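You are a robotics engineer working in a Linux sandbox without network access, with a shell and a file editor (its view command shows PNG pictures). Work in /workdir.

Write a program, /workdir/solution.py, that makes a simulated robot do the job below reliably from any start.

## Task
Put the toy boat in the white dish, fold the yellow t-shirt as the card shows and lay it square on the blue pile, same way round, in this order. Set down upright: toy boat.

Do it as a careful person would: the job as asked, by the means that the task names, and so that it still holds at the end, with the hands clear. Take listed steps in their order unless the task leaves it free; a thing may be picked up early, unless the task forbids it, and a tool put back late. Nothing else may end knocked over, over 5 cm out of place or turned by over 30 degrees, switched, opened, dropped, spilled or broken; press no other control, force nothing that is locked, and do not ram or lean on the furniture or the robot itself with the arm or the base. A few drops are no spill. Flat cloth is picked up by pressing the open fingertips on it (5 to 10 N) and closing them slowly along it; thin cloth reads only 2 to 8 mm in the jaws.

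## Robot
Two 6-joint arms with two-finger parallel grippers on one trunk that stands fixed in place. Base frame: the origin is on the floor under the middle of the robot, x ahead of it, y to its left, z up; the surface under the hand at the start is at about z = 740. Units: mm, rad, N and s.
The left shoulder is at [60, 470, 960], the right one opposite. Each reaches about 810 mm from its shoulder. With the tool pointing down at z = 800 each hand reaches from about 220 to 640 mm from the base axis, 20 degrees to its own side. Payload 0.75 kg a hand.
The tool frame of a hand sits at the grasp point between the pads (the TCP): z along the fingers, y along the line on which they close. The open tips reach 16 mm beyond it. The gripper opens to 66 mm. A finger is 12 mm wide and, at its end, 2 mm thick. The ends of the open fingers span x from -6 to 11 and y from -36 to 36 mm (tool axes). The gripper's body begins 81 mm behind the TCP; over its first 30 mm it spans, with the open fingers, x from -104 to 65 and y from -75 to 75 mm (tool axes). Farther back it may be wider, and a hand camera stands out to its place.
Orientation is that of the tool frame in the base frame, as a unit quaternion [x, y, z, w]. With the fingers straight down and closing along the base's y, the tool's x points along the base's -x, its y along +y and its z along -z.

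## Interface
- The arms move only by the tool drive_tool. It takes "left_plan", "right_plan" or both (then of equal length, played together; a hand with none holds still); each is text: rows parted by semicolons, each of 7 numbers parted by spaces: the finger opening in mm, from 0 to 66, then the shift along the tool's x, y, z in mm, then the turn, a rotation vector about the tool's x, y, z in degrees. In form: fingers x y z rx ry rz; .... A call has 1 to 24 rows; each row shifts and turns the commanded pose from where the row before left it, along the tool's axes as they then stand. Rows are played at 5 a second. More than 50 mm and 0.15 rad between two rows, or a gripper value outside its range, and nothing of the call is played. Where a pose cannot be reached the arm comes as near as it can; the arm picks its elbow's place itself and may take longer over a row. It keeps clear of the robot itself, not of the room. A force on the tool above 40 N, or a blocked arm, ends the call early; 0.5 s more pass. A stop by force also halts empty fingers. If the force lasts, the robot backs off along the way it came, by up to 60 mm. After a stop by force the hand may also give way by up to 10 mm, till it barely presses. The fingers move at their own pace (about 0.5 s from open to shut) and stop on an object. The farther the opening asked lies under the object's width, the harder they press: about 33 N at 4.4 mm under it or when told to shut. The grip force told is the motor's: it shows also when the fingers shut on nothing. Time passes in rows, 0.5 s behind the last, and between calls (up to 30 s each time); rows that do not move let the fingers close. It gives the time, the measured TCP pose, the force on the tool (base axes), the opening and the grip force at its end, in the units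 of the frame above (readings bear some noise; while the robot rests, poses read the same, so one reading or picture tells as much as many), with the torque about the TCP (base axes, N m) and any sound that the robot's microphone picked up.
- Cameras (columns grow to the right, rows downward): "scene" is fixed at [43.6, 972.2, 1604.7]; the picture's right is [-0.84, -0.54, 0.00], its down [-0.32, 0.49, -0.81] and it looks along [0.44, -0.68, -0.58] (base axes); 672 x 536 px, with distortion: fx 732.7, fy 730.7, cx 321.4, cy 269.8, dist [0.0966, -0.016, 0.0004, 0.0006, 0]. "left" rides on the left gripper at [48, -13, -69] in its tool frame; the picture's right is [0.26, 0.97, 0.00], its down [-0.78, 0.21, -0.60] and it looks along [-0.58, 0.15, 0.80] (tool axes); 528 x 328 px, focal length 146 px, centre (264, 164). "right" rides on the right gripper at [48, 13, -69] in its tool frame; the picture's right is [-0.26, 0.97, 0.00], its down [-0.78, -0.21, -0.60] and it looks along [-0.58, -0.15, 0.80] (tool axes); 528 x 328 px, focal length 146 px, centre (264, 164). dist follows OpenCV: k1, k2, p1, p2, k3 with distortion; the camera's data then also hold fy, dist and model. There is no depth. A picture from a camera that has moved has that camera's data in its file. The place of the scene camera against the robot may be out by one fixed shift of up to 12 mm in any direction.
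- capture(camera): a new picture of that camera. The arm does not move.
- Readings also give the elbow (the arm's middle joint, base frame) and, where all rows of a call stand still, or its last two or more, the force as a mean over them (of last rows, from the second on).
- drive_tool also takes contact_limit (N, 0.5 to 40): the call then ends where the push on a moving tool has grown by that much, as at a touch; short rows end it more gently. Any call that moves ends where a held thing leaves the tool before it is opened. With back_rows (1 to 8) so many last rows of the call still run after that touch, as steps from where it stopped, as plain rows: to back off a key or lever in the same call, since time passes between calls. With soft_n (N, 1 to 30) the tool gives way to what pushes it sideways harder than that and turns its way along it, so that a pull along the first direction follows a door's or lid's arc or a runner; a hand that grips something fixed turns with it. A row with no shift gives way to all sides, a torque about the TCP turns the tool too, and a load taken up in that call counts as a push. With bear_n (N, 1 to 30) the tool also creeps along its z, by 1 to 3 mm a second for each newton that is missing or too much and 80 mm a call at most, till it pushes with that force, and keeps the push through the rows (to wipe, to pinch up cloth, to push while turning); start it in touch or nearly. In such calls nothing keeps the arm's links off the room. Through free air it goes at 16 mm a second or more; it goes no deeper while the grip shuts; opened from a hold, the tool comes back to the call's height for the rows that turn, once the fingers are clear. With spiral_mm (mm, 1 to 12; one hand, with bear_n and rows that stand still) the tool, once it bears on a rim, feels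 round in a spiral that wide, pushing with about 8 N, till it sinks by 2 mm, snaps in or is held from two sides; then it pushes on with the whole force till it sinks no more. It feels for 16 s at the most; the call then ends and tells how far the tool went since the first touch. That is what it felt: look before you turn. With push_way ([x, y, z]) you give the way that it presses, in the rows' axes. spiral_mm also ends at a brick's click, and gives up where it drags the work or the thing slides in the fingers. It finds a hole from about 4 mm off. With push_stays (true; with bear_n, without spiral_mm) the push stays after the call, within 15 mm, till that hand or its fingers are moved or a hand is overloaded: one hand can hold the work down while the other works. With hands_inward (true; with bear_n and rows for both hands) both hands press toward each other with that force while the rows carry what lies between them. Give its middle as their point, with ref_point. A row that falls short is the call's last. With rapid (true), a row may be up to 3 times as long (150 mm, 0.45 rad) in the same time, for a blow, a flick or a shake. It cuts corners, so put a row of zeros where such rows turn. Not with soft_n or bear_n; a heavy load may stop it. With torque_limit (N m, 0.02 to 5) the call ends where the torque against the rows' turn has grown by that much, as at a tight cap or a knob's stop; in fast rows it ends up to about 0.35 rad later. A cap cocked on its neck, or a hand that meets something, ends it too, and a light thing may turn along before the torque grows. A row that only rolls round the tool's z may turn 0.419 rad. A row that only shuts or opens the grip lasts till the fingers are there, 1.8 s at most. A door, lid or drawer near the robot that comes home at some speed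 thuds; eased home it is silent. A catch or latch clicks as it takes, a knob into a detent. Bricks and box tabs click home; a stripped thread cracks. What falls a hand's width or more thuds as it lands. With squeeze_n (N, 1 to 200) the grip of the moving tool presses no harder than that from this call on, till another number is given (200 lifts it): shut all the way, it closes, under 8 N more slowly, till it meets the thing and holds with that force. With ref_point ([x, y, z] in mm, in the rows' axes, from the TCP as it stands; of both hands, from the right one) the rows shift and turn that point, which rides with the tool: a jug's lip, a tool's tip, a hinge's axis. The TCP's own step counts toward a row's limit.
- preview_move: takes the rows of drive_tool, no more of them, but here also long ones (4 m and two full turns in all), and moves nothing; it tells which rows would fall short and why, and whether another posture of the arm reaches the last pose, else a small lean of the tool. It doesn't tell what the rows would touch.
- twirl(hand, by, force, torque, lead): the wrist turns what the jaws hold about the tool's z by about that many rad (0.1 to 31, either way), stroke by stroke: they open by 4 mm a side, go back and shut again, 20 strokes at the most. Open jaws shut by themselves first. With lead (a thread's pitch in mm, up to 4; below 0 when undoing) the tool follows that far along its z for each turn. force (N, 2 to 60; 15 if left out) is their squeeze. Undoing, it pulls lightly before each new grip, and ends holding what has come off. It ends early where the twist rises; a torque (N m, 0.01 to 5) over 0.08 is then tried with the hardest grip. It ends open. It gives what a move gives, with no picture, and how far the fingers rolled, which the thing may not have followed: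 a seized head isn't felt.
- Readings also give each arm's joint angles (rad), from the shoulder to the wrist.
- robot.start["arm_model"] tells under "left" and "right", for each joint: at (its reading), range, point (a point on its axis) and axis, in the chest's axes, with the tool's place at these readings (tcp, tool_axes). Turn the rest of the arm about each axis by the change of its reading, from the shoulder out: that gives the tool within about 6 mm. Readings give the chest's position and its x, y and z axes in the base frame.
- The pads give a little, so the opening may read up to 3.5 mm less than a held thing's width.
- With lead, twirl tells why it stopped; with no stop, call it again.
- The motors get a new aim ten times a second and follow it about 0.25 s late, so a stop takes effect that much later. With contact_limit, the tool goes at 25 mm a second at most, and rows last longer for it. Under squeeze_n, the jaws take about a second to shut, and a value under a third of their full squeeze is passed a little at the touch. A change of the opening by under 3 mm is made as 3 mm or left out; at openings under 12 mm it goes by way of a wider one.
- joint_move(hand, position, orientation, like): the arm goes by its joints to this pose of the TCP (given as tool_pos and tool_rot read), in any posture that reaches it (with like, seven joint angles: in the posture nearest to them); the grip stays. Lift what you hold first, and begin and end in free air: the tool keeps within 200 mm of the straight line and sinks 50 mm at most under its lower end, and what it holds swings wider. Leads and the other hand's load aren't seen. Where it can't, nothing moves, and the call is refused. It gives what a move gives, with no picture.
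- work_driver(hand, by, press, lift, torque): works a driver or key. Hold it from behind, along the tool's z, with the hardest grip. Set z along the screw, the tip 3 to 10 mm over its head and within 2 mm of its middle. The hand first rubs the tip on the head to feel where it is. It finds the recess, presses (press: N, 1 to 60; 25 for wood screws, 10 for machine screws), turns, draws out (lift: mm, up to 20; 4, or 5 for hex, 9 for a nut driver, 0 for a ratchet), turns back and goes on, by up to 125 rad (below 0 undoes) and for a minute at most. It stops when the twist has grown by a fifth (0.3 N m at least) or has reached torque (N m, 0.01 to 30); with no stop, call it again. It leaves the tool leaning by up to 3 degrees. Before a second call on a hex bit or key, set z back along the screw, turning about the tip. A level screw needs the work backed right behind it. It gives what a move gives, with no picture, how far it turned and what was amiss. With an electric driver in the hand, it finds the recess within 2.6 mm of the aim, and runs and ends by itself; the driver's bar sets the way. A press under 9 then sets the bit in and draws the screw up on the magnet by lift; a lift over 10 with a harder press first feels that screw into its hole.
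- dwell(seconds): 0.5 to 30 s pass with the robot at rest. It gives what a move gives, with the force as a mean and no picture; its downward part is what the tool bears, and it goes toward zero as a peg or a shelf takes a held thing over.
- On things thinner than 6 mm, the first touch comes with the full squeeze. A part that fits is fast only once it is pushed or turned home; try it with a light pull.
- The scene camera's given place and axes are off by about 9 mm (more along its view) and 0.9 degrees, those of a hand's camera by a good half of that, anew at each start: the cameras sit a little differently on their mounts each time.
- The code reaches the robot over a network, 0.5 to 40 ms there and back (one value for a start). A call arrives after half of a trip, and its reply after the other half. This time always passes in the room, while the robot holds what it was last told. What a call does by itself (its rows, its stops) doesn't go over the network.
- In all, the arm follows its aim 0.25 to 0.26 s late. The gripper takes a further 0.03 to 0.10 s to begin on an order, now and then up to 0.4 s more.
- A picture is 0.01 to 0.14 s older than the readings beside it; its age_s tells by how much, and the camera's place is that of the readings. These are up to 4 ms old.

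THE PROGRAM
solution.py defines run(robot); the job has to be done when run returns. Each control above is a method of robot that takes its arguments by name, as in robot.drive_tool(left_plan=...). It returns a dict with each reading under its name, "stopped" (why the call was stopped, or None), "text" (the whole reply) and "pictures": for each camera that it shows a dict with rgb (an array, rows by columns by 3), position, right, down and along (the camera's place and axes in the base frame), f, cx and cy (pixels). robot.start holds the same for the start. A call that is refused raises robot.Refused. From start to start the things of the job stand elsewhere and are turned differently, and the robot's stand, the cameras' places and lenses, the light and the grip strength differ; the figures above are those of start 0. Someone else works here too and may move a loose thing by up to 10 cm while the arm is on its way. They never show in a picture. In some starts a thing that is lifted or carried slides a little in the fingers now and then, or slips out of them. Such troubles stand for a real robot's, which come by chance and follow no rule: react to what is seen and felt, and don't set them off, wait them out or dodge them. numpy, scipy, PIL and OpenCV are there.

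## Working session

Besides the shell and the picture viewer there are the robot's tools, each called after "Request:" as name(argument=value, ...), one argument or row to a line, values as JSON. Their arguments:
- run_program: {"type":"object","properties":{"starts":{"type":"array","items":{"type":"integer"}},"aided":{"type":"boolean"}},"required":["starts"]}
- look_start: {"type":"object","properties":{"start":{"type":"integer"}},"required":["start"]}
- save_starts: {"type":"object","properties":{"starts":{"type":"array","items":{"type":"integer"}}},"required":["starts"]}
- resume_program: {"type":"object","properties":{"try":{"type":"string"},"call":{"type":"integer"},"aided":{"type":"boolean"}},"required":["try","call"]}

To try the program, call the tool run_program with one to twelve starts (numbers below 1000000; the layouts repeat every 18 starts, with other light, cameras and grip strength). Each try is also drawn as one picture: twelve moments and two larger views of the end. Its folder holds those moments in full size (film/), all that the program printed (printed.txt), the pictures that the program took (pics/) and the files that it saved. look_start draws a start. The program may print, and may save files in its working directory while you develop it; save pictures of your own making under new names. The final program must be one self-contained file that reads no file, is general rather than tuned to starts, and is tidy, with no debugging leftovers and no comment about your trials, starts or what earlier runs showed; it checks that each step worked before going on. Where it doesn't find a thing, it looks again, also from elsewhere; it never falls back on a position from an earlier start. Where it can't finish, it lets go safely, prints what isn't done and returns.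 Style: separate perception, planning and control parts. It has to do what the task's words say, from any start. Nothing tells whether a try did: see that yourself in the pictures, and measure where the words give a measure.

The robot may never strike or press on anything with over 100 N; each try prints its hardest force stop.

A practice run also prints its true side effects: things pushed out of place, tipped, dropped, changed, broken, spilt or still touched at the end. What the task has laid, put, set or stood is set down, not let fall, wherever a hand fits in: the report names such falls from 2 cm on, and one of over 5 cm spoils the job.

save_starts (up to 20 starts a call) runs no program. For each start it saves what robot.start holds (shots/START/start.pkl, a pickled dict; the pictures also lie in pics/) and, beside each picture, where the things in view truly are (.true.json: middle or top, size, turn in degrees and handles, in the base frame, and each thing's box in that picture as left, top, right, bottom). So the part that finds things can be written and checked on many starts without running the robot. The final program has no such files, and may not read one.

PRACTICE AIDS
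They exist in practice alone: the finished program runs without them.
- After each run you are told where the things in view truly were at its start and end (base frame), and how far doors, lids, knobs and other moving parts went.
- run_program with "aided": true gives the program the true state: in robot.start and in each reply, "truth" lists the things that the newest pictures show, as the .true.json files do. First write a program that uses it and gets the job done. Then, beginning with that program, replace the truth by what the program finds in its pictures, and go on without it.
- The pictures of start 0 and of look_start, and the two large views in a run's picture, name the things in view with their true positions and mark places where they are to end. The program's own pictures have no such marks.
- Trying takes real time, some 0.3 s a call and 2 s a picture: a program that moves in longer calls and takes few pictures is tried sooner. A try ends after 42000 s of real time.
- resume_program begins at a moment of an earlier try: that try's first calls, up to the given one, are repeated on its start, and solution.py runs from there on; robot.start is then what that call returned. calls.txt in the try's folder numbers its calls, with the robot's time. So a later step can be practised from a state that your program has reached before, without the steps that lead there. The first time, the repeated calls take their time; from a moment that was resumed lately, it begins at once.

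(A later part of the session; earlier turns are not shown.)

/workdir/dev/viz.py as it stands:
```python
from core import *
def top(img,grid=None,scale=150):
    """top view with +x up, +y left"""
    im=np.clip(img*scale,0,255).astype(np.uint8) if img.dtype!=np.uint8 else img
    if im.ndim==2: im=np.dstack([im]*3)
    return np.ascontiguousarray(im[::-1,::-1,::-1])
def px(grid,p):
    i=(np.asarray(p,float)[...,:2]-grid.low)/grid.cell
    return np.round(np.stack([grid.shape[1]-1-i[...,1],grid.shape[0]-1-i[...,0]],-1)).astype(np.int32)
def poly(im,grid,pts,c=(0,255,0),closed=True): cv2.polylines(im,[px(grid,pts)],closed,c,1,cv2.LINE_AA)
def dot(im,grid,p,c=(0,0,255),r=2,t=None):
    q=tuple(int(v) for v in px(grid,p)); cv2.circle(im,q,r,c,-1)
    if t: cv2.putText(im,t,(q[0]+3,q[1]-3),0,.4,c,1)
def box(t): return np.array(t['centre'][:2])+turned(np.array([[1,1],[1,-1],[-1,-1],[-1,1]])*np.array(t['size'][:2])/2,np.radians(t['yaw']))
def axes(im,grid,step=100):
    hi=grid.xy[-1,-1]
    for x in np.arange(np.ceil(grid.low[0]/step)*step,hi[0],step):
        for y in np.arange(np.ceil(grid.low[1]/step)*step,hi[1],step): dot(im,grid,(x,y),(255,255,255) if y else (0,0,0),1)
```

```bash
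cd /workdir/dev; cat src/p75_spread.py src/p85_stack.py
```

```text
# ======================================================================================
# The job: spreading the shirt out
# ======================================================================================

HEM_SPAN = 2 * HALF_WIDTH - 24
FREE_SPAN = 272.0
ROUNDS = 10


class Spreader:
    """Turns a heap into a shirt that lies flat and face down.

    Stretched between two of its tips and laid down, the shirt soon shows its hem.
    Held by the hem's corners, it hangs open.
    """

    def __init__(self, bench, hands):
        self.bench, self.hands, self.arms = bench, hands, bench.arms
        self.flat = plan_flat_lay(bench.room)
        self.tried, self.wide = [], False

    def overview(self):
        shots = []
        for x in (270, 480):
            shots += self.bench.look({"left": (x, 40, TABLE_Z), "right": (x, -280, TABLE_Z)}, 400, 0.0)
        return Cloth(shots, self.bench.room, TABLE_Z + 5)

    def hang(self, frame, u, span, height, step):
        return self.hands.pair(frame, u, span, TABLE_Z + height, step, upright=True)

    def stretch(self, frame, u, height):
        """Draws the hands apart until the cloth between them holds them back; gives that distance."""
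        hands, arms = self.hands, self.arms
        span = max(hands.span(), FREE_SPAN)
        hands.carry(hands.lift_apart(100, span), self.hang(frame, u, span, height, 44))
        while span < 560 and span - norm(arms.tip("left") - arms.tip("right")) < 42:
            span += 30
            hands.carry(self.hang(frame, u, span, height, 30))
            print('   stretch %.0f %.0f' % (span, norm(arms.tip("left") - arms.tip("right"))))  #DBG
        return norm(arms.tip("left") - arms.tip("right"))

    def open_up(self, cloth):
        """Stretches the shirt between its likely sleeves and lays it down toward the robot."""
        hands, frame = self.hands, plan_open_lay(self.bench.room)
        grasps = plan_sleeve_grasps(cloth, self.bench.room, self.tried)
        if grasps is None:
            raise Trouble("the shirt is out of reach")
        DBG.show('tips', cloth, [g.point for g in grasps.values()], [cloth.stitched_edge()])  #DBG
        self.tried.append([grasp.point for grasp in grasps.values()])
        hands.pinch(grasps)
        span = self.stretch(frame, -150, 460)
        DBG.scene('stretch')  #DBG
        hands.carry(*(self.hang(frame, u, max(span - slack, FREE_SPAN), height, step)
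                      for u, height, slack, step in ((-10, 440, 0, 30), (0, 405, 0, 12), (-270, 130, 0, 42), (-350, 40, 30, 36))))
        self.wide = span > 430 and not self.wide
        self.tried = [] if self.wide else [[tip[:2] for tip in hands.tips.values()]]
        hands.release()

    def lay_flat(self, grasps):
        """Lets the shirt hang from its hem and lays it on the table, collar first."""
        hands, frame = self.hands, self.flat
        hands.pinch(grasps)
        span = max(norm(grasps["left"].point - grasps["right"].point), HEM_SPAN - 10) + 4
        hands.carry(hands.shift(UP * 70), self.hang(frame, 170, span, 380, 40),
                    self.hang(frame, 10, span, 465, 36), self.hang(frame, -10, span, 450, 12))
        DBG.scene('hem')  #DBG
        hands.carry(*(self.hang(frame, u, span, height, step)
                      for u, height, step in ((-5, 430, 20), (365, 40, 36), (390, 25, 25), (415, 7, 20))))
        hands.release(opening=24, away={hand: turned((8, -8 * MIRROR[hand]), frame.yaw) for hand in HANDS})

    def swap_hem(self, grasps):
        """Turns the hem to where each hand reaches the other's corner; gives those grasps."""
        hands, frame = self.hands, plan_hem_swap(self.bench.room)
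        hands.pinch(grasps)
        hands.carry(hands.shift(UP * 70), self.hang(frame, -180, HEM_SPAN, 220, 40),
                    self.hang(frame, -25, HEM_SPAN, 35, 36), self.hang(frame, 0, HEM_SPAN, 10, 20))
        hands.release(opening=24)
        return hem_grasps(self.overview(), self.bench.room, Frame(frame.world((14 - LENGTH, 0)), frame.yaw), True)

    def run(self):
        """Gives the frame of the shirt once it lies ready for folding."""
        hangs = 0
        for _ in range(ROUNDS):
            cloth = self.overview()
            frame, fit = cloth.find_hem()
            face_up = cloth.printed > 1200
            print('hem fit %.2f' % fit, frame, 'print', cloth.printed)  #DBG
            if fit > 0.85 and not face_up:
                whole = cloth.fit(FLAT_OUTLINE, frame)
                print('whole', whole, cloth.agreement(FLAT_OUTLINE, whole), self.flat)  #DBG
                if cloth.agreement(FLAT_OUTLINE, whole) > 0.8 and near_frame(whole, self.flat):
                    DBG.show('flat', cloth, [], [whole.world(FLAT_OUTLINE)])  #DBG
                    return whole
            try:
                if fit > 0.85 and hangs < 2:
                    hangs += 1
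                    grasps = hem_grasps(cloth, self.bench.room, frame, face_up)
                    DBG.show('hem', cloth, [g.point for g in grasps.values()], [frame.world(HEM_END)])  #DBG
                    if not takeable(self.bench.room, grasps):
                        grasps = self.swap_hem({other(hand): grasp for hand, grasp in grasps.items()})
                    self.lay_flat(grasps)
                else:
                    hangs = 0
                    self.open_up(cloth)
            except Mishap as mishap:
                print("Looking at the shirt again:", mishap)
                self.hands.put_down()
        raise Trouble("the shirt would not lie flat")


def hem_grasps(cloth, room, frame, face_up):
    """The hem's corners, each for the hand that has to hold it if the shirt is to be laid face down."""
    grasps = {}
    for hand in HANDS:
        side = MIRROR[hand] if face_up else -MIRROR[hand]
        outward = frame.yaw + side * np.pi / 4
        near = norm(cloth.points - frame.world((LENGTH, side * HALF_WIDTH))) < 110
        if near.any():
            grasps[hand] = off_the_things(room, Grasp(cloth.farthest(direction(outward), near, 24), outward + np.pi))
        if grasps.get(hand) is None:
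            raise Mishap("a corner of the hem can't be taken")
    return grasps


def near_frame(frame, wanted):
    ends = [(0, 0), (LENGTH, 0)]
    return norm(frame.world(ends) - wanted.world(ends)).max() < 55


# ======================================================================================
# The job: onto the pile
# ======================================================================================

BOTH_FLAPS = 4.0
SQUARE_ENOUGH = 12.0


class Stacker:
    """Turns the folded shirt over onto the pile and squares it there.

    A pile that the right hand can't reach is slid nearer for that time; `home` is where it stood.
    """

    def __init__(self, bench, hands):
        self.bench, self.hands, self.arms = bench, hands, bench.arms
        self.home = None

    def view(self, box):
        return self.bench.look({"left": at_height(box.world((15, 0)), PILE_TOP)}, 390, box.yaw)

    def find_pile(self):
        """Measures the pile from straight above."""
        pile = self.bench.room.pile
        for _ in range(3):
            blue = largest(blue_mask(self.view(pile), PILE_TOP - 6))
            if CLOTH.area(blue) < 15000:
                raise Trouble("the pile can't be seen")
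            seen, pile = pile, folded_box(blue, pile.yaw)
            print('pile', pile, DBG.R.truth.get('folded blue t-shirt', {}).get('centre'), DBG.R.truth.get('folded blue t-shirt', {}).get('yaw'))  #DBG
            if norm(seen.centre - pile.centre) < 20:
                break
        self.bench.room = self.bench.room._replace(pile=pile)

    def push_pile(self, by):
        """Slides the pile along the table, to its left by so much (to its right if negative)."""
        arms, room = self.arms, self.bench.room
        self.home = self.home or room.pile
        first, last = pushing_poses(room.pile, by)
        self.bench.travel({"left": moved(first, UP * 90)}, {"left": OPEN})
        arms.move(Leg({"left": moved(first, UP * 6)}, step=25))
        arms.settle(["left"], tries=1)
        arms.move(Leg({"left": first}), Leg({"left": last}, step=10))
        print('pushed', by, arms.tip('left') - tip_of(last), arms.force['left'])  #DBG
        arms.settle(["left"], 4.0, 1)
        back = moved(last, unit(first.p - last.p) * 26)
        arms.move(Leg({"left": back}, step=20), Leg({"left": moved(back, UP * 100)}))
        self.bench.room = room._replace(pile=room.pile._replace(centre=room.pile.world((0, by))))

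    def fetch_pile(self, length, span):
        self.find_pile()
        for _ in range(3):
            aside = plan_pile_shift(self.bench.room.pile, length, span)
            if aside <= 4:
                return
            self.push_pile(-aside - 10)
            self.find_pile()

    def return_pile(self):
        if self.home is not None:
            aside = self.bench.room.pile.local(self.home.centre)[1]
            if abs(aside) > 15:
                self.push_pile(aside)

    def take_fold(self, package, grasps):
        """Pinches the fold; a hand that has only the outer layer takes it again, nearer to the side."""
        hands = self.hands
        for again in (True, False):
            hands.pinch(grasps, 60)
            hands.carry(hands.shift(UP * 30, 12))
            print('fold held', self.arms.opening)  #DBG
            thin = [hand for hand in HANDS if self.arms.opening[hand] < BOTH_FLAPS]
            if not (thin and again):
                return
            hands.carry(hands.shift(-UP * 26, 12))
            hands.release(thin, opening=50)
            grasps = {hand: grasp._replace(point=grasp.point + turned((-10, -6 * MIRROR[hand]), package.yaw))
                      for hand, grasp in grasps.items()}

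    def turn_over(self, package, grasps):
        """Lifts the package by its fold, and lays it collar first so that its underside comes up."""
        hands, length = self.hands, package.size[0]
        span = norm(grasps["left"].point - grasps["right"].point) + 8
        self.fetch_pile(length, span)
        self.take_fold(package, grasps)
        pile = self.bench.room.pile
        over, *down = laying_path(length)
        hands.carry(hands.pair(package, 0, span, TABLE_Z + length - 30, 22), hands.pair(package, -30, span, PILE_TOP + over[1], 22))
        print('hanging', self.arms.opening)  #DBG
        hands.carry(hands.pair(pile, over[0], span, PILE_TOP + over[1], over[2]))
        DBG.scene('over')  #DBG
        hands.carry(*(hands.pair(pile, u, span, PILE_TOP + height, step) for u, height, step in down))
        self.arms.settle(HANDS, 5.0, 1)
        print('laid', *[(self.arms.tip(h) - hands.tips[h], self.arms.opening[h]) for h in HANDS])  #DBG
        hands.release(opening=50, away=dict.fromkeys(HANDS, turned((-6, 0), pile.yaw)))

    def inspect(self):
        """The package's box and its flaws; the pile's box is brought up to date from the blue round it."""
        room = self.bench.room
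        shots = self.view(room.pile)
        cloth = Cloth(shots, room, PILE_TOP + 16)
        package = folded_box(cloth.mask, room.pile.yaw)
        pile = pile_under(room.pile, blue_mask(shots, PILE_TOP - 6), Cloth(shots, room, PILE_TOP - 6).mask)
        self.bench.room = room._replace(pile=pile)
        print('on pile', package, pile, 'off', pile.local(package.centre), round(np.degrees(package.yaw - pile.yaw), 1), round(misplacement(package, pile), 1))  #DBG
        DBG.show('pile', cloth, [], [traced(np.vstack([b.corners(), b.corners()[:1]])) for b in (package, pile)])  #DBG
        return package, flaws(package, cloth, pile)

    def nudge(self, grasp, pull):
        """Draws the package along by a pinch near its rim."""
        hands = self.hands
        print('nudge', grasp, pull)  #DBG
        hands.pinch({"left": grasp}, 36, PILE_TOP)
        hands.carry(hands.shift(UP * 22, 12), hands.shift(at_height(pull, 0), 12))
        self.arms.settle(["left"], tries=2)
        hands.carry(hands.shift(-UP * 14, 8))
        hands.release(opening=44)

    def square(self):
        """Draws a neat package square with the pile; gives what remains amiss."""
        package, amiss = self.inspect()
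        for _ in range(3):
            nudge = plan_nudge(package, self.bench.room.pile)
            if amiss or nudge is None or misplacement(package, self.bench.room.pile) < SQUARE_ENOUGH:
                break
            self.nudge(*nudge)
            package, amiss = self.inspect()
        return amiss + ["it doesn't lie square on the pile"] * (misplacement(package, self.bench.room.pile) > 19)

    def clear(self):
        """Lifts the shirt off the pile by a shoulder, so that it falls open, and puts the pile back."""
        hands, pile = self.hands, self.bench.room.pile
        for _ in range(3):
            yellow = CLOTH.depth(yellow_mask(self.view(pile), PILE_TOP + 10)) > 14
            on_pile = CLOTH.xy[yellow & (pile.distance(CLOTH.xy) < -22)]
            if len(on_pile) == 0:
                break
            point = on_pile[np.argmax(pile.local(on_pile) @ (1, -0.5))]
            try:
                hands.pinch({"left": Grasp(point, pile.yaw + np.pi)}, 36, PILE_TOP)
                hands.carry(hands.shift(UP * 120, 25), hands.leg({"left": at_height(pile.world((0, -40)), TABLE_Z + 470)}))
            except Mishap as mishap:
                print("Trying again:", mishap)
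            hands.put_down()
        self.find_pile()
        self.return_pile()


# ======================================================================================
# The whole job
# ======================================================================================

ATTEMPTS = 4


def fold_and_stack(bench, boat_job):
    """Spreads, folds and stacks the shirt, and starts over as long as the result isn't neat."""
    hands = ClothHands(bench)
    stacker, amiss = Stacker(bench, hands), []
    try:
        for _ in range(ATTEMPTS):
            if amiss:
                print("Folding the shirt again:", "; ".join(amiss))
                stacker.clear()
            try:
                frame = Spreader(bench, hands).run()
                boat_job.run()
                stacker.turn_over(*Folder(bench, hands, frame).run())
                amiss = stacker.square()
            except Mishap as mishap:
                amiss = [str(mishap)]
                hands.put_down()
            if not amiss:
                return
        raise Trouble("; ".join(amiss))
    finally:
        hands.put_down()
        stacker.return_pile()


def run(robot):
    bench = Bench(robot)
    DBG.bench = bench  #DBG
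    undone = ["the toy boat is not in the dish", "the t-shirt is not folded neatly on the pile"]
    try:
        boat_job = BoatJob(bench, bench.survey())
        DBG.surveyed()  #DBG
        boat_job.run()
        del undone[0]
        fold_and_stack(bench, boat_job)
        print("Done.")
    except (Trouble, robot.Refused) as trouble:
        print(f"Not done: {' and '.join(undone)} ({trouble}).")
        DBG.trace()  #DBG
    bench.withdraw()
```

```bash
cd /workdir/dev; cat src/p20_control.py src/p47_shirt.py
```

```text
# ======================================================================================
# Control
# ======================================================================================

OPEN, SHUT = 66.0, 0.0
ROWS_PER_CALL = 24
ROW_SHIFT, ROW_TURN = 46.0, 0.135
HAND_GAP = 14.0

Leg = namedtuple("Leg", "poses grips step rows", defaults=({}, {}, 44.0, 1))


class Arms:
    """Moves both hands to true poses.

    The robot takes steps relative to its last command, so that command is tracked here.
    `offset` holds the calibrated errors of the joint readings, `push` what is added to
    the commanded joints to overcome their friction. After a stop a hand is `adrift`: its
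    command is known only roughly until it is anchored again.
    """

    def __init__(self, robot):
        self.robot = robot
        self.offset = {hand: np.zeros(6) for hand in HANDS}
        self.push = {hand: np.zeros(6) for hand in HANDS}
        self.grip = {hand: OPEN for hand in HANDS}
        self.read, self.opening, self.force = {}, {}, {}
        self.adrift = set(HANDS)
        self._note(robot.start)
        self.command = dict(self.read)
        self.goal = dict(self.read)

    def _note(self, reply):
        self.time = reply["time_s"]
        for hand in HANDS:
            axes = Rotation.from_quat(reply[hand + "_tool_rot"]).as_matrix()
            self.read[hand] = Pose(np.array(reply[hand + "_tool_pos"], float), axes)
            self.opening[hand] = reply[hand + "_opening"]
            self.force[hand] = np.array(reply[hand + "_wrist_force"], float)

    def _shifted(self, hand, pose, change):
        q = inverse(hand, pose)
        return pose if q is None else forward(hand, q + change)

    def pose(self, hand):
        """Where the tool truly is."""
        return self._shifted(hand, self.read[hand], self.offset[hand])

    def tip(self, hand):
        return tip_of(self.pose(hand))

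    def set_offsets(self, offset):
        self.offset = offset
        self.goal = {hand: self._shifted(hand, self.command[hand], offset[hand] - self.push[hand])
                     for hand in HANDS}

    def _row(self, hand, pose, grip):
        last = self.command[hand]
        aim = self._shifted(hand, pose, self.push[hand] - self.offset[hand])
        shift = np.round(last.R.T @ (aim.p - last.p), 2)
        turn = np.round(np.degrees(to_rotvec(last.R.T @ aim.R)), 3)
        self.command[hand] = Pose(last.p + last.R @ shift, last.R @ from_rotvec(np.radians(turn)))
        return "%.1f %.2f %.2f %.2f %.3f %.3f %.3f" % (grip, *shift, *turn)

    @staticmethod
    def _count_rows(starts, ends, step, turn):
        return int(np.ceil(max([max(norm(ends[h].p - starts[h].p) / step,
                                    norm(to_rotvec(starts[h].R.T @ ends[h].R)) / turn) for h in ends] + [1])))

    def _feasible(self, poses, others):
        """The poses, leaned as far as the arms' reach and the other hand demand."""
        fixed = {hand: made_reachable(hand, pose) for hand, pose in poses.items()}
        if any(pose is None for pose in fixed.values()):
            print('UNREACHABLE', {h: (tip_of(p), p.R[:, 2]) for h, p in poses.items() if fixed[h] is None})  #DBG
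            raise OutOfReach("a move would leave the arms' reach")
        fixed = kept_apart({**others, **fixed}, poses, min(hand_gap(*others.values()), HAND_GAP))
        if fixed is None:
            print('HANDS MEET', {h: tip_of(p) for h, p in poses.items()})  #DBG
            raise OutOfReach("a move would make the hands meet")
        return {hand: fixed[hand] for hand in poses}

    def _interpolate(self, legs, rapid):
        """One (poses, grips) pair for each row; every pose is one that the arm can reach."""
        rows, poses, grips = [], dict(self.goal), dict(self.grip)
        most_shift, most_turn = np.array([ROW_SHIFT, ROW_TURN]) * (3 if rapid else 1)
        for leg in legs:
            starts, ends, grips = dict(poses), self._feasible(leg.poses, poses), {**grips, **leg.grips}
            count = max(leg.rows, self._count_rows(starts, ends, leg.step, 0.9 * most_turn))
            for t in np.arange(1, count + 1) / count:
                stop = self._feasible({hand: blend(starts[hand], ends[hand], t) for hand in ends}, poses)
                pieces = self._count_rows(poses, stop, most_shift, most_turn)
                rows += [({**poses, **{hand: blend(poses[hand], stop[hand], part) for hand in stop}}, grips)
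                         for part in np.arange(1, pieces + 1) / pieces]
                poses = rows[-1][0]
        return rows

    def move(self, *legs, **options):
        """Plays the legs one after the other; False if the robot stopped or fell short on the way."""
        hands = [h for h in HANDS if any(h in leg.poses or h in leg.grips for leg in legs)]
        if any(leg.step > ROW_SHIFT for leg in legs):
            options["rapid"] = True
        rows = self._interpolate(legs, "rapid" in options)
        for first in range(0, len(rows), ROWS_PER_CALL):
            part = rows[first:first + ROWS_PER_CALL]
            plans = {hand + "_plan": ";".join(self._row(hand, poses[hand], grips[hand]) for poses, grips in part)
                     for hand in hands}
            reply = self.robot.drive_tool(**plans, **options)
            self._note(reply)
            self.goal, self.grip = part[-1]
            if reply["stopped"] or "out of reach" in reply["text"]:
                print('TEXT', reply["text"][reply["text"].find('chest axes') + 60:][:400].replace('\n', ' / '))  #DBG
                for hand in hands:
                    self._restart_from_reading(hand)
                return False
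        return True

    def _restart_from_reading(self, hand):
        self.adrift.add(hand)
        self.command[hand] = self.read[hand]
        self.goal[hand] = self.pose(hand)
        self.push[hand] = np.zeros(6)

    def book_creep(self, hand):
        """Takes the level way that a pressing move has crept into the tracked command."""
        crept = at_height(self.tip(hand) - tip_of(self.goal[hand]), 0)
        self.goal[hand], self.command[hand] = moved(self.goal[hand], crept), moved(self.command[hand], crept)
        self.adrift.add(hand)

    def go(self, poses, step=44.0):
        """A straight move that ends at rest."""
        return self.move(Leg(poses, step=step), Leg())

    def anchor(self, hand, pose):
        """A move in free air to an absolute pose, which makes the tracked command exact."""
        aim = self._shifted(hand, pose, -self.offset[hand])
        self._note(self.robot.joint_move(hand=hand, position=aim.p.tolist(),
                                         orientation=Rotation.from_matrix(aim.R).as_quat().tolist()))
        self.command[hand], self.goal[hand], self.push[hand] = aim, pose, np.zeros(6)
        self.adrift.discard(hand)

    def settle(self, hands, tolerance=2.0, tries=3):
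        """Works off what friction leaves between the goal and the true fingertips."""
        for _ in range(tries):
            off = [h for h in hands if norm(self.tip(h) - tip_of(self.goal[h])) > tolerance]
            if not off:
                return
            for hand in off:
                error = inverse(hand, self.goal[hand]) - inverse(hand, self.pose(hand))
                self.push[hand] = np.clip(self.push[hand] + error, -0.035, 0.035)
            self.move(Leg({hand: self.goal[hand] for hand in off}))

    def capture(self, hand):
        return Shot(hand, self.robot.capture(camera=hand)["pictures"][hand], self.read[hand], self.opening[hand])


# ======================================================================================
# Perception: the yellow shirt
# ======================================================================================
# The shirt's frame has its origin between the collar's tips; u runs to the hem, v to the left.

LENGTH, HALF_WIDTH, ARMPIT = 432.0, 158.0, 185.0
CLOTH = Grid((60, -620), (780, 520), 2.0)


def traced(corners, spacing=10.0):
    """Evenly spaced points along a polyline."""
    corners = np.asarray(corners, float)
    way = np.concatenate([[0], np.cumsum(norm(np.diff(corners, axis=0)))])
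    at = np.linspace(0, way[-1], int(way[-1] / spacing) + 2)
    return np.column_stack([np.interp(at, way, corners[:, k]) for k in (0, 1)])


def mirrored(points):
    return np.asarray(points, float) * [1, -1]


HALF_COLLAR = traced([(13, 0), (10, 25), (1, 49), (15, 65)], 5)
COLLAR = np.vstack([HALF_COLLAR, mirrored(HALF_COLLAR)])
SHOULDER_SEAM = traced([(20, 75), (30, 100), (42, 130)])
SIDE_SEAM = traced([(ARMPIT + 20, HALF_WIDTH), (LENGTH - 30, HALF_WIDTH)])
HEM = traced([(LENGTH, -130), (LENGTH, 130)])
FLAT_OUTLINE = np.vstack([COLLAR, SHOULDER_SEAM, mirrored(SHOULDER_SEAM), SIDE_SEAM, mirrored(SIDE_SEAM), HEM])


HEM_END = np.vstack([HEM, SIDE_SEAM[-12:], mirrored(SIDE_SEAM[-12:])])
HEM_PANEL = Grid((LENGTH - 130, -130), (LENGTH - 34, 130), 4.0).xy.reshape(-1, 2)

Grasp = namedtuple("Grasp", "point inward facing", defaults=(None,))


def outline_of(mask):
    """Points round a mask on the CLOTH grid, 4 mm apart and anticlockwise, and the inward normal at each."""
    cells = max(cv2.findContours(mask.astype(np.uint8), cv2.RETR_EXTERNAL, cv2.CHAIN_APPROX_NONE)[0], key=len)
    ring = CLOTH.xy[cells[:, 0, 1], cells[:, 0, 0]]
    ring = ndimage.gaussian_filter1d(traced(np.vstack([ring, ring[:1]]), 4.0)[:-1], 2.0, axis=0, mode="wrap")
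    return ring, turned(unit(np.roll(ring, -2, axis=0) - np.roll(ring, 2, axis=0)), np.pi / 2)


def folded_box(mask, yaw):
    """The rectangle that the edges of a folded shirt follow, with its first side about along `yaw`."""
    ring, inward = outline_of(CLOTH.fill(hull(CLOTH, CLOTH.opened(mask, 6))))
    yaw += np.angle(np.exp(4j * (heading(inward.T) - yaw)).sum()) / 4
    low, high = np.percentile(turned(ring, -yaw), [7, 93], axis=0)
    return Box(turned((low + high) / 2, yaw), yaw, high - low)


def blue_mask(shots, z):
    picture, quality = mosaic(shots, CLOTH, z)
    return CLOTH.opened(is_blue(picture) & (quality > 0), 2)


def yellow_mask(shots, z):
    picture, quality = mosaic(shots, CLOTH, z)
    return CLOTH.opened(is_yellow(picture) & (quality > 0), 2)


def pile_under(pile, blue, cover):
    """The pile's box, moved as little as it takes to hold the blue that shows and to lie under the rest."""
    cover = CLOTH.fill(hull(CLOTH, cover))
    shown = CLOTH.xy[CLOTH.opened(blue & ~cover & (pile.distance(CLOTH.xy) < 110), 4)][::20]
    either = CLOTH.depth(CLOTH.closed(blue | cover, 8))
    rim = np.array([(u, v) for u in (-1, -0.5, 0, 0.5) for v in (-1, 1)] + [(1, 0)]) * (pile.size / 2 - 8)

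    def box(x):
        return Box(pile.centre + x[:2], pile.yaw + x[2] / 100, pile.size)

    def misses(x):
        return np.concatenate([np.maximum(box(x).distance(shown) - 5, 0),
                               np.minimum(CLOTH.sample(either, box(x).world(rim), -100.0), 0), 0.2 * x])

    return box(least_squares(misses, np.zeros(3), jac=slopes(misses)).x)


def slopes(function):
    """The Jacobian of a function that is only smooth over whole millimetres."""
    return lambda x: np.array([function(x + h) - function(x - h) for h in np.eye(len(x))]).T / 2


class Cloth:
    """The yellow shirt as seen from above. Its outline is what the pictures agree on at height z."""

    def __init__(self, shots, room, z):
        self.shots, self.z = shots, z  #DBG
        own = (room.card.distance(CLOTH.xy) > 0) & (room.dish.distance(CLOTH.xy) > -5)
        off_pile = room.pile.distance(CLOTH.xy) > 12
        votes, prints, weights = np.zeros((3,) + CLOTH.shape)
        for shot in shots:
            picture, quality = flatten(shot, CLOTH, z)
            yellow = CLOTH.opened(is_yellow(picture) & own & (quality > 0), 2)
            coloured = is_red(picture) & own | is_blue(picture) & off_pile
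            printed = coloured & (CLOTH.depth(yellow) > -30) & (room.dish.distance(CLOTH.xy) > 0)
            shirt = CLOTH.closed(yellow | printed, 4)
            shirt |= (CLOTH.depth(CLOTH.depth(shirt) > -70) > 70) & (CLOTH.depth(CLOTH.opened(printed, 4)) > -80)
            votes += quality * ndimage.binary_fill_holes(shirt)
            prints += quality * printed
            weights += quality
        self.mask = ndimage.binary_fill_holes(largest(CLOTH.opened(votes > 0.72 * weights, 4)))
        self.printed = CLOTH.area(self.mask & (prints > 0.4 * weights))
        self.depth_map = CLOTH.depth(self.mask)
        self.points = CLOTH.xy[self.mask]
        picture = mosaic(shots, CLOTH, z)[0]
        self.shade = np.log(np.maximum(picture[..., :2].mean(axis=2), 0.02))
        self.emblem = CLOTH.xy[largest(is_red(picture) & own & (self.depth_map > -25) & (self.shade > -2.5))]
        if CLOTH.area(self.mask) < 8000:
            raise Mishap("the shirt is not where it was expected")

    def depth(self, points):
        return CLOTH.sample(self.depth_map, points, -500.0)

    def fit(self, outline, guess):
        """The frame near `guess` that lays the outline's points best onto the cloth's edge."""
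        def misses(x):
            return self.depth(Frame(x[:2], x[2] / 200).world(outline))

        x = np.append(guess.centre, guess.yaw * 200)
        for scale in (25.0, 8.0, 3.0):
            x = least_squares(misses, x, loss="cauchy", f_scale=scale, jac=slopes(misses)).x
        return Frame(x[:2], x[2] / 200)

    def agreement(self, outline, frame, within=9.0):
        """The share of an outline that lies on the cloth's edge."""
        return np.mean(np.abs(self.depth(frame.world(outline))) < within)

    def creasing(self, points):
        """How strongly folds show in the shading at these points; about 0.04 for smooth cloth."""
        relief = cv2.GaussianBlur(self.shade, None, 1.0) - cv2.GaussianBlur(self.shade, None, 4.0)
        return np.percentile(np.abs(CLOTH.sample(relief, points)), 97)

    def stitched_edge(self):
        """The longest stretch of the outline that has a hem's stitching beside it, as points."""
        ring, inward = outline_of(self.mask)
        shade = CLOTH.sample(self.shade, ring[:, None] + inward[:, None] * np.arange(1.0, 27.0)[:, None])
        line = np.minimum(shade[:, :-10], shade[:, 10:]) - shade[:, 5:-5]
        line = ndimage.median_filter(ndimage.uniform_filter1d(line, 5, axis=0, mode="wrap").max(axis=1), 9, mode="wrap")
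        bend = np.abs(wrap(np.roll(heading(inward.T), 4) - np.roll(heading(inward.T), -4)))
        stitched = (line > 0.022) & (bend < 0.6)
        start = np.argmin(stitched)
        return np.roll(ring, -start, axis=0)[largest(np.roll(stitched, -start))]

    def tips(self):
        """The corners and lobes that stick out, as (tip, inward direction, sharpness)."""
        cover = cv2.filter2D(self.mask.astype(np.float32), -1, CLOTH.disc(44) / CLOTH.disc(44).sum())
        rim = CLOTH.xy[self.mask & (self.depth_map < 3)]
        sharpness = 0.5 - CLOTH.sample(cover, rim)
        found = []
        for k in np.argsort(-sharpness):
            if sharpness[k] > 0.1 and all(norm(rim[k] - tip) > 55 for tip, _, _ in found):
                near = self.points[norm(self.points - rim[k]) < 44]
                found.append((rim[k], heading(near.mean(axis=0) - rim[k]), sharpness[k]))
        return found

    def find_hem(self):
        """The shirt's frame by its hem and the side seams next to it, and how well they fit."""
        best, best_score = None, 0.0
        for (a, _, _), (b, _, _) in itertools.permutations(self.tips(), 2):
            if 1.6 * HALF_WIDTH < norm(a - b) < 2.2 * HALF_WIDTH:
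                yaw = heading(a - b) - np.pi / 2
                frame = Frame((a + b) / 2 - LENGTH * direction(yaw), yaw)
                score = np.mean(self.depth(frame.world(HEM_PANEL)) > 0) ** 2
                if score > 0.6:
                    frame = self.fit(HEM_END, frame)
                    score *= self.agreement(HEM_END, frame, 14.0) * min(0.06 / self.creasing(frame.world(HEM_PANEL)), 1)
                    if score > best_score:
                        best, best_score = frame, score
        return best, best_score

    def edge(self, frame, u, side):
        """How far the cloth reaches to one side of a frame's axis at u (side +1: left, -1: right)."""
        local = frame.local(self.points)
        return (side * local[np.abs(local[:, 0] - u) < 6, 1]).max(initial=0.0)

    def farthest(self, way, among=None, band=18.0):
        """A point just inside the cloth where it reaches out farthest in a direction."""
        points = self.points if among is None else self.points[among]
        reach = points @ unit(way)
        tip = points[np.argmax(reach)]
        return points[(reach > reach.max() - band) & (norm(points - tip) < 2.5 * band)].mean(axis=0)
```

```bash
cd /workdir/dev; cat src/p50_plan.py src/p60_job.py; cat exp.py
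```

```text
# ======================================================================================
# Planning: poses of the hands
# ======================================================================================

CAMERA_MOUNT = np.array([48.0, 0.0, -69.0])
DISH_FLOOR, DISH_RIM, BOAT_TOP, HEAP_HEIGHT = 5.0, 22.0, 41.0, 85.0


def least_lean(hand, pose_at, most=1.65):
    """The first of the poses pose_at(lean) that the arm reaches, or None."""
    for lean in np.arange(0.0, most, 0.02):
        pose = pose_at(lean)
        if within_span(hand, pose):
            return pose if reachable(hand, pose) else None
    return None


def headroom(pose, room):
    """How far the gripper's body stays above the table, the pile, the dish with the boat, and the leaning card."""
    points = body_points(pose)
    card_face = TABLE_Z + 3 * (room.card.local(points)[:, 0] + room.card.size[0] / 2)
    in_dish = room.dish.distance(points)
    floor = np.select([room.card.distance(points) < 0, room.pile.distance(points) < 8, in_dish < -15, in_dish < 8],
                      [card_face, PILE_TOP, TABLE_Z + BOAT_TOP, TABLE_Z + DISH_RIM], TABLE_Z)
    return (points[:, 2] - floor).min()


def pinch_choices(room, hand, grasp, z):
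    """(cost, pose) with both fingertips level; cheap ones are upright and close along the wanted direction."""
    tip, toward, closing = at_height(grasp.point, z), azimuth(hand, grasp.point), grasp.inward
    yaws, leans = np.meshgrid(closing + np.radians(np.arange(0, 360, 15)), np.arange(-0.6, 0.95, 0.06))
    askew = np.abs(wrap(yaws - toward))
    cost = 0.6 * wrap(2 * (yaws + np.pi / 2 - closing)) ** 2 / 4 + leans ** 2 + 0.01 * askew
    if grasp.facing is not None:
        cost[np.abs(wrap(yaws - grasp.facing)) > 1.2] = np.inf
    setback = np.moveaxis(direction(yaws) * np.sin(leans), 0, -1) * (WRIST_TO_TCP + TCP_TO_TIP)
    cost[(norm(tip[:2] - SHOULDER[hand][:2] - setback) > WRIST_SPAN) | (askew > 2.1)] = np.inf
    choices = []
    for k in np.flatnonzero(np.isfinite(cost)):
        pose = tip_pose(tip, tool_axes(yaws.flat[k], leans.flat[k]))
        clear = headroom(pose, room) if reachable(hand, pose) else 0.0
        if clear > 2:
            choices.append((cost.flat[k] + 0.05 * max(16 - clear, 0), pose))
    return sorted(choices, key=lambda choice: choice[0])


def pinch_poses(room, grasps, z, holding={}):
    """Poses for one or two hands that pinch, clear of each other and of a hand that is holding; or None."""
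    choices = {hand: pinch_choices(room, hand, grasp, z) for hand, grasp in grasps.items()}
    if len(grasps) + len(holding) > 1:
        choices = {hand: own[:40] + own[40::4] for hand, own in choices.items()}
    choices.update({hand: [(0.0, pose)] for hand, pose in holding.items()})
    for choice in sorted(itertools.product(*choices.values()), key=lambda pair: sum(c[0] for c in pair)):
        poses = [pose for _, pose in choice]
        if len(poses) == 1 or hand_gap(*poses) > 16:
            return dict(zip(grasps, poses))
    return None


def off_the_things(room, grasp):
    """The grasp moved into the cloth as far as it takes for the fingers to miss the pile and the dish."""
    for inset in np.arange(0.0, 61.0, 5.0):
        point = inside(grasp, inset).point
        if room.pile.distance(point) > 36 and room.dish.distance(point) > 24 and point[0] > 212:
            return inside(grasp, inset)
    return None


def inside(grasp, inset):
    return grasp._replace(point=grasp.point + direction(grasp.inward) * inset)


def view_pose(hand, target, distance, yaw=None):
    """Has the hand's camera look at a point, from as steeply above as it can."""
    toward = azimuth(hand, target)

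    def pose_at(lean):
        axes = tool_axes(toward if yaw is None else yaw, lean, toward)
        sight = axes @ unit([-0.07, 0.0, 1.0])
        return Pose(np.asarray(target, float) - sight * distance - axes @ CAMERA_MOUNT, axes)

    pose = least_lean(hand, pose_at, 1.2) or made_reachable(hand, pose_at(0.3))
    if pose is None:
        raise OutOfReach("a place can't be looked at")
    return pose


# ======================================================================================
# Planning: the boat
# ======================================================================================

DECK_Z = TABLE_Z + 15

Berth = namedtuple("Berth", "centre z yaw cost")
Carry = namedtuple("Carry", "hand take stand")


def boat_grip(hand, tip, yaw, pitch):
    """A pose that closes across a hull lying along `yaw`, rolled only as far as the reach demands."""
    side = yaw + np.copysign(np.pi / 2, wrap(azimuth(hand, tip) - yaw))
    roll_axis = np.array([np.sin(side), -np.cos(side), 0.0])
    return least_lean(hand, lambda roll: tip_pose(tip + UP * 20 * np.sin(roll),
                                                  from_rotvec(roll_axis * roll) @ tool_axes(yaw, pitch)), 0.6)


def plan_boat_carry(hand, boat, berths):
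    """Poses to take the boat and to stand it in one of the berths, with the jaws as level as can be."""
    hold = np.array([-0.1 * boat.size[0], 0.0])
    best, best_cost = None, np.inf
    for flip, pitch in itertools.product((0, np.pi), np.arange(0.0, 0.8, 0.1)):
        take = boat_grip(hand, at_height(boat.world(hold), TABLE_Z + 5), boat.yaw + flip, pitch)
        if take is None or abs(wrap(boat.yaw + flip - azimuth(hand, boat.centre))) > 2.0:
            continue
        for berth, nod in itertools.product(berths, (0.0, -0.15, 0.15, -0.3, 0.3)):
            cost = take.R[2, 1] ** 2 + 0.1 * pitch ** 2 + nod ** 2 + berth.cost
            if cost < best_cost:
                tip = at_height(berth.centre + turned(hold, berth.yaw - flip), berth.z + 5 + 20 * abs(nod))
                stand = boat_grip(hand, tip, berth.yaw, pitch + nod)
                if stand is not None and cost + stand.R[2, 1] ** 2 < best_cost:
                    best, best_cost = Carry(hand, take, stand), cost + stand.R[2, 1] ** 2
    return best


def plan_boat(room, shirt, boat):
    """Straight into the dish if one hand can do that well, else first to where the other takes over."""
    nearest = min(HANDS, key=lambda hand: norm(room.dish.centre - SHOULDER[hand][:2]))
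    direct = plan_boat_carry(nearest, boat, dish_berths(nearest, room.dish))
    if direct is not None and abs(direct.take.R[2, 1]) < 0.33:
        return direct
    return plan_boat_carry(other(nearest), boat, handover_berths(other(nearest), room, shirt, boat)) or direct


def dish_berths(hand, dish):
    return [Berth(dish.centre, TABLE_Z + DISH_FLOOR, azimuth(hand, dish.centre) + off, 0.02 * abs(off))
            for off in (0, -0.3, 0.3, -0.6, 0.6)]


def handover_berths(hand, room, shirt, boat):
    """Free spots on the table where the other hand can take the boat over and go on to the dish."""
    taker, spots = other(hand), ROOM.xy[::5, ::5].reshape(-1, 2)
    heap = ROOM.depth(shirt)
    free = np.minimum.reduce([room.dish.distance(spots), room.pile.distance(spots), -ROOM.sample(heap, spots),
                              room.card.distance(spots) - 40, ROOM.sample(ROOM.depth(ROOM.fill(room.table)), spots)])
    reach = np.maximum(*(norm(spots - SHOULDER[h][:2]) for h in HANDS))
    over_heap = (ROOM.sample(heap, np.linspace(spots, room.dish.centre, 8)) > 0).mean(axis=0)
    way = norm(spots - boat.centre) + norm(spots - room.dish.centre)
    cost = (np.maximum(reach - 600, 0) + 6 * np.maximum(45 - free, 0) + 0.5 * way + 400 * over_heap) / 1000
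    berths = []
    for index in np.argsort(cost)[:12]:
        spot = spots[index]
        lean = max(norm(spot - SHOULDER[taker][:2]) - 560, 0) / 220
        for yaw in np.radians(np.arange(-45, 46, 15)):
            roll = lean * np.sin(yaw - azimuth(taker, spot))
            berths.append(Berth(spot, TABLE_Z, yaw, cost[index] + roll ** 2))
    return berths


def obstacle_heights(room, shirt):
    """How high a carried boat has to be over each cell of the ROOM grid."""
    heights = np.zeros(ROOM.shape)
    for near, height in ((room.dish.distance(ROOM.xy) < 55, DISH_RIM),
                         (room.pile.distance(ROOM.xy) < 55, PILE_TOP - TABLE_Z + 8),
                         (ROOM.depth(shirt) > -35, HEAP_HEIGHT)):
        heights[near] = np.maximum(heights[near], height)
    return heights


def low_route(start, end, heights):
    """Points from start to end, as (x, y, lift), that go round high things rather than over them."""
    best, best_cost = None, np.inf
    share = np.linspace(0, 1, int(norm(end - start) / 30) + 3)
    for bulge in np.arange(-120, 121, 15):
        points = start + np.outer(share, end - start) + np.outer(np.sin(np.pi * share), left_of(unit(end - start))) * bulge
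        lift = ndimage.maximum_filter1d(ROOM.sample(heights, points), 3) + 16
        cost = lift.sum() + abs(bulge)
        if cost < best_cost:
            best, best_cost = np.column_stack([points, lift]), cost
    return best


# ======================================================================================
# The job: looking round
# ======================================================================================

# x, distance to the hand's own side, z, then yaw, lean and its azimuth in degrees inward
SURVEY_VIEWS = [(330, 170, 1090, 0, 8, 0), (400, 170, 1090, 10, 35, 10), (340, 160, 960, -30, 35, -5),
                (460, 190, 970, 45, 25, 50), (400, 320, 1100, 55, 35, 60), (310, 290, 990, 85, 25, 40),
                (400, 350, 950, 15, 35, 45), (340, 410, 1110, 0, 15, 0), (450, 250, 1060, -25, 25, 10),
                (250, 170, 1070, 10, 0, 0)]
SURVEY_SHIFTS = [(0, 0, 0), (35, 50, 30), (20, -50, 60)]
TRAVEL_STEP = 75.0


def survey_pose(hand, view):
    x, side, z, *angles = view
    yaw, lean, toward = np.radians(angles)
    return Pose(np.array([x, -MIRROR[hand] * side, z], float),
                tool_axes(MIRROR[hand] * yaw, lean, MIRROR[hand] * toward))


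def parked(hand):
    return survey_pose(hand, (330, 370, 1000, 15, 0, 0))


class Bench:
    """The robot at its table: arms, cameras and what stands where."""

    def __init__(self, robot):
        self.arms = Arms(robot)
        self.eyes = self.room = None
        self.busy = set()

    def survey(self):
        """Calibrates arms and cameras on a round of pictures, and finds the things in them."""
        arms = self.arms
        for hand in HANDS:
            arms.anchor(hand, survey_pose(hand, SURVEY_VIEWS[0]))
        for shift in SURVEY_SHIFTS:
            shots = []
            for view in SURVEY_VIEWS:
                arms.go({hand: moved(survey_pose(hand, view), np.array(shift)) for hand in HANDS})
                shots += [arms.capture(hand) for hand in HANDS]
            matches = Matches(shots)
            errors, agreeing = calibrate(matches)
            if agreeing >= 200:
                arms.set_offsets({hand: errors[hand][:6] for hand in HANDS})
                self.eyes = Eyes(arms, shots, errors)
                self.dump = (shots, errors, matches.points())  #DBG
                self.room = find_room(shots, matches.points())
                if self.room is not None:
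                    return shots
        raise Trouble("the table, the card, the pile or the dish can't be made out")

    def travel(self, poses, grips={}):
        """Takes empty hands to new poses, high enough over the things; the other hand makes room."""
        arms, poses = self.arms, dict(poses)
        for hand in list(poses):
            if other(hand) not in set(poses) | self.busy and norm(arms.goal[other(hand)].p - poses[hand].p) < 420:
                poses[other(hand)] = parked(other(hand))
        for hand in arms.adrift & set(poses):
            arms.move(Leg({hand: moved(arms.goal[hand], UP * max(TABLE_Z + 150 - arms.goal[hand].p[2], 0))}))
            arms.anchor(hand, arms.goal[hand])
        try:
            self._hop(poses, grips)
        except OutOfReach:
            self._hop({hand: parked(hand) for hand in poses}, {})
            self._hop(poses, grips)

    def _hop(self, poses, grips):
        arms, legs = self.arms, []
        for share in (0.15, 0.85):
            via = {}
            for hand, pose in poses.items():
                between = blend(arms.goal[hand], pose, share)
                floor = TABLE_Z + min(125, 30 + 0.6 * norm((pose.p - arms.goal[hand].p)[:2]))
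                via[hand] = moved(between, UP * max(floor - between.p[2], 0))
            legs.append(Leg(via, grips if share > 0.5 else {}, TRAVEL_STEP))
        arms.move(*legs, Leg(poses, step=40), Leg())

    def look(self, targets, distance, yaw=None):
        """One picture for each hand and its target."""
        self.travel({hand: view_pose(hand, target, distance, yaw) for hand, target in targets.items()},
                    dict.fromkeys(targets, OPEN))
        return [self.eyes.shoot(hand) for hand in targets]

    def withdraw(self):
        self.travel({hand: parked(hand) for hand in HANDS}, dict.fromkeys(HANDS, OPEN))


def nearest_hand(point):
    return min(HANDS, key=lambda hand: norm(point[:2] - SHOULDER[hand][:2]))


# ======================================================================================
# The job: the boat
# ======================================================================================

SEARCH_SPOTS = [(450, -250), (450, 0), (450, 250), (560, -350), (600, -100), (600, 200), (300, -150), (400, -500)]


class BoatJob:
    """Stands the boat in the dish; where one hand can't reach both, the other takes over on the way."""

    def __init__(self, bench, shots):
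        self.bench, self.arms = bench, bench.arms
        self.shirt = find_yellow(shots, bench.room, TABLE_Z + 25)
        boat = find_boat(shots, BENCH, DECK_Z)
        self.near = boat.centre if boat else np.array(SEARCH_SPOTS[0])

    def locate(self, name, find, near, distance):
        """Measures a thing from close above; if it isn't near, looks all over the table for it."""
        spots, target, close = iter([near, *np.array(SEARCH_SPOTS)]), near, True
        for _ in range(14):
            shots = self.bench.look({nearest_hand(target): at_height(target, DECK_Z)}, distance if close else 380)
            thing = find(shots, Grid.around(target, 150, 1.25) if close else BENCH)
            if thing and close and norm(thing.centre - target) < 40:
                return thing
            target, close = thing.centre if thing else next(spots, None), thing is not None
            if target is None:
                break
        raise Trouble(f"the {name} can't be found")

    def locate_dish(self):
        room = self.bench.room
        dish = self.locate("dish", lambda shots, grid: find_dish(shots, grid, [room.card, room.pile]), room.dish.centre, 290)
        print('dish', dish, DBG.R.truth.get('white dish', {}).get('centre'))  #DBG
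        self.bench.room = room._replace(dish=dish)

    def locate_boat(self):
        boat = self.locate("boat", lambda shots, grid: find_boat(shots, grid, DECK_Z), self.near, 220)
        print('boat', boat, DBG.R.truth.get('toy boat', {}).get('centre'))  #DBG
        self.near = boat.centre
        return boat

    def take(self, hand, pose):
        arms = self.arms
        self.bench.travel({hand: moved(pose, UP * 40)}, {hand: 52.0})
        arms.move(Leg({hand: moved(pose, UP * 6)}, step=20))
        arms.settle([hand])
        arms.move(Leg({hand: pose}), Leg(grips={hand: SHUT}), squeeze_n=20)
        print('grip', arms.opening[hand], arms.tip(hand) - tip_of(pose))  #DBG
        if arms.opening[hand] < 12:
            raise Mishap("the fingers missed the boat")

    def bring(self, hand, start, end):
        """Carries the boat low over the table, to just above where it is to stand."""
        route = low_route(tip_of(start)[:2], tip_of(end)[:2], obstacle_heights(self.bench.room, self.shirt))
        joints = np.linspace(inverse(hand, start), inverse(hand, end), len(route))
        held = self.arms.move(*(Leg({hand: tip_pose([x, y, TABLE_Z + 8 + lift], forward(hand, q).R)}, step=35)
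                                for q, (x, y, lift) in zip(joints, route)), Leg())
        self.near = self.arms.tip(hand)[:2]
        if not held or self.arms.opening[hand] < 12:
            raise Mishap("the boat slipped or the move was cut short")

    def set_down(self, hand, pose):
        arms = self.arms
        arms.move(Leg({hand: moved(pose, UP * 12)}, step=20))
        arms.settle([hand])
        arms.move(Leg({hand: moved(pose, -UP * 2)}, step=7), Leg())
        print('down', arms.opening[hand], arms.tip(hand) - tip_of(pose), arms.force[hand])  #DBG

    def let_go(self, hand):
        """Opens the fingers, once whatever they still hold is down."""
        arms = self.arms
        if 12 < arms.opening[hand] < 45 and arms.tip(hand)[2] > TABLE_Z + 30:
            arms.move(Leg({hand: moved(arms.goal[hand], UP * (TABLE_Z + 10 - arms.tip(hand)[2]))}, step=8), contact_limit=6)
        arms.move(Leg(grips={hand: 46.0}), Leg(), Leg({hand: moved(arms.goal[hand], UP * 70)}, step=25), squeeze_n=200)

    def carry(self, hand, take, stand):
        dish = self.bench.room.dish
        self.take(hand, take)
        self.bring(hand, take, stand)
        if dish.distance(tip_of(stand)) < 0 and not rim_shows(self.bench.eyes.shoot(hand), dish):
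            print("The dish has been moved.")
            self.bring(hand, stand, take)
            stand = take
        self.set_down(hand, stand)

    def run(self):
        for _ in range(10):
            self.locate_dish()
            boat, room = self.locate_boat(), self.bench.room
            if room.dish.distance(boat.corners()).max() < -3:
                return
            plan = plan_boat(room, self.shirt, boat)
            if plan is None:
                raise Trouble("the boat or the dish is out of reach")
            try:
                self.carry(*plan)
            except Mishap as mishap:
                print("Trying again:", mishap)
            self.let_go(plan.hand)
        raise Trouble("the boat is not in the dish")


import sys; sys.path.insert(0,'/workdir/dev')
from harness import *
from core import *
from viz import *
import traceback,core
class _Room:
    def __new__(c,*a): return Room(*(a[:3]+a[-1:]))
class _U(pickle.Unpickler):
    def find_class(s,m,n): return _Room if n=='Room' else super().find_class(m,n)
def unp(f): return _U(open(f,'rb')).load()
WORK=Grid((120,-460),(720,480),1.25)
def overview(B,R,tag,c=-140,z=745):
    S=[]
    for x in (250,490):
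        S+=B.look({'left':np.array([x,c+150,z]),'right':np.array([x,c-150,z])},400,0.0)
    save(B,R,tag,S,z); return S
def save(B,R,tag,S,z=745):
    m,q=mosaic(S,WORK,z); im=top(m,scale=170); axes(im,WORK); t=R.truth.get('yellow t-shirt')
    if t:
        for i,p in enumerate(t['own_corners']): dot(im,WORK,p,t=str(i))
        dot(im,WORK,t['neck'],t='n')
    cv2.imwrite(f'm_{tag}.png',im)
    slim=[]
    for s in S:
        import copy; s=copy.copy(s); s.colour=s.colour.astype(np.float16); s.free=s.free.astype(np.float16); slim.append(s)
    pickle.dump((slim,t,B.room),open(f's_{tag}.pkl','wb'))
    R.say(tag,{k:v for k,v in (t or {}).items() if k not in('box','name','corners')})
def scene(R,tag):
    p=R.capture(camera='scene')['pictures']['scene']; cv2.imwrite(f'v_{tag}.png',np.asarray(p['rgb'])[...,::-1])
def prefix(robot,boat=True):
    R=Spy(robot); B=Bench(R); S=B.survey(); pickle.dump(B.dump+(R.truth,),open('survey.pkl','wb')); R.say('surveyed')
    pickle.dump((B.eyes.errors,B.eyes.free,B.eyes.tint,B.room),open('bench.pkl','wb'))
    if boat:
        try: BoatJob(B,S).run()
        except Exception: traceback.print_exc(file=sys.stdout)
        R.say('boat done',R.truth.get('toy boat'))
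    return R,B,S
def keys(R):
    t=R.truth['yellow t-shirt']; return np.array(t['own_corners']),np.array(t['neck']),np.array(t['centre'])

def resumed(robot,src):
    R=Spy(robot); R.start=R.dwell(seconds=0.5); B=Bench(R)
    E,free,tint,B.room=unp(f'/workdir/runs/{src}/bench.pkl'); pickle.dump((E,free,tint,B.room),open('bench.pkl','wb'))
    B.arms.set_offsets({h:E[h][:6] for h in HANDS}); ey=Eyes.__new__(Eyes); ey.arms,ey.errors,ey.free,ey.tint=B.arms,E,free,tint; B.eyes=ey
    R.capture(camera='left'); R.capture(camera='right')
    return R,B,ClothHands(B)
def two(x,y,s,z): return {'left':np.array([x,y+s/2,z],float),'right':np.array([x,y-s/2,z],float)}
def arc(C,ends,height,step=22,n=6,zend=752):
    t=C.tips(); L=[]
    for a in np.linspace(0,np.pi,n+1)[1:]:
        L.append(C.leg({h:at_height(t[h][:2]+(ends[h][:2]-t[h][:2])*(1-np.cos(a))/2,745+(zend-745)*min(1,2*a/np.pi)+(height[h] if isinstance(height,dict) else height)*np.sin(a)) for h in ends},step))
    return L
def near(B,R,tag,p=(400,-150),hand='right'):
    S=B.look({hand:np.array([p[0]-110,p[1],745.])},400,0.0)+B.look({hand:np.array([p[0]+110,p[1],745.])},400,0.0); save(B,R,tag,S); return S
def ymask(S,grid=WORK,z=748):
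    m,q=mosaic(S,grid,z); return ndimage.binary_fill_holes(largest(grid.closed(grid.opened(is_yellow(m)&(q>0),3),4)))
def one(B,R,tag,p,d=330,hand='right',z=748):
    S=B.look({hand:at_height(p,745.)},d,0.0); save(B,R,tag,S,z); return S
V=lambda *a: np.array(a,float)
RUN=int(os.getcwd().split('/')[-1].split('_')[0]) if '_start' in os.getcwd() else 0
def show(R,tag,cl,S,B,marks=(),lines=()):
    G=Grid((120,-520),(720,420),1.5) if 'pile' not in tag and tag!='st' else Grid(B.room.pile.centre-(160,250),B.room.pile.centre+(160,250),0.8); m,q=mosaic(S,G,cl.z if hasattr(cl,'z') else 750); im=top(m,scale=170); axes(im,G); t=R.truth.get('yellow t-shirt')
    if t:
        for i,p in enumerate(t['own_corners']): dot(im,G,p,t=str(i))
        dot(im,G,t['neck'],t='n')
    for p in marks: dot(im,G,p,(255,0,0),3)
    for L in lines:
        for p in L: dot(im,G,p,(0,150,0),1)
    cv2.imwrite(f'm_{tag}.png',im); import copy; slim=[]
    for s in S:
        s=copy.copy(s); s.colour=s.colour.astype(np.float16); s.free=s.free.astype(np.float16); slim.append(s)
    pickle.dump((slim,t,B.room),open(f's_{tag}.pkl','wb'))
    R.say(tag,*[(t or {}).get(k) for k in('own_corners','neck','top_z')])
def load(f):
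    S,t,room=unp(f'/workdir/runs/{f}.pkl')
    for s in S: s.colour=s.colour.astype(np.float32); s.free=s.free.astype(np.float32)
    return S,t,room

def hook(R,B):
    n=[0]
    def sh(tag,cl,marks=(),lines=()):
        n[0]+=1; show(R,f'{n[0]:02d}{tag}',cl,cl.shots,B,marks,lines)
    def sc(tag):
        n[0]+=1; scene(R,f'{n[0]:02d}{tag}'); t=R.truth.get('yellow t-shirt') or {}
        R.say(tag,t.get('own_corners'),t.get('neck'),*[B.arms.tip(h) for h in HANDS],list(B.arms.opening.values()))
    DBG.show=sh; DBG.scene=sc; DBG.R=R
def stereo(R,B,tag='st'):
    p=B.room.pile; S=[]
    for u,v,dyaw in ((-70,60,0),(-70,-60,0),(0,0,0),(-110,0,0)):
        S+=B.look({'left':at_height(p.world((u,v)),800.)},290,p.yaw+dyaw)
    show(R,tag,None,S,B); R.say('pile',R.truth.get('folded blue t-shirt'))

def whole(robot,attempts=1,variant=None,stop=None):
    R=Spy(robot); core.ATTEMPTS=attempts; DBG.R=R; DBG.variant=R.no%2 if variant is None else variant
    def surveyed():
        B=DBG.bench; hook(R,B); pickle.dump((B.eyes.errors,B.eyes.free,B.eyes.tint,B.room),open('bench.pkl','wb')); R.say('surveyed',B.room.pile,R.truth.get('folded blue t-shirt'))
    DBG.surveyed=surveyed; DBG.trace=lambda: traceback.print_exc(file=sys.stdout)
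    if stop: core.fold_and_stack=stop
    try: core.run(R)
    except Exception: traceback.print_exc(file=sys.stdout)
    try:
        B=DBG.bench
        if not stop: stereo(R,B); B.withdraw()
    except Exception: traceback.print_exc(file=sys.stdout)
    R.say('end',R.truth.get('toy boat'))
```

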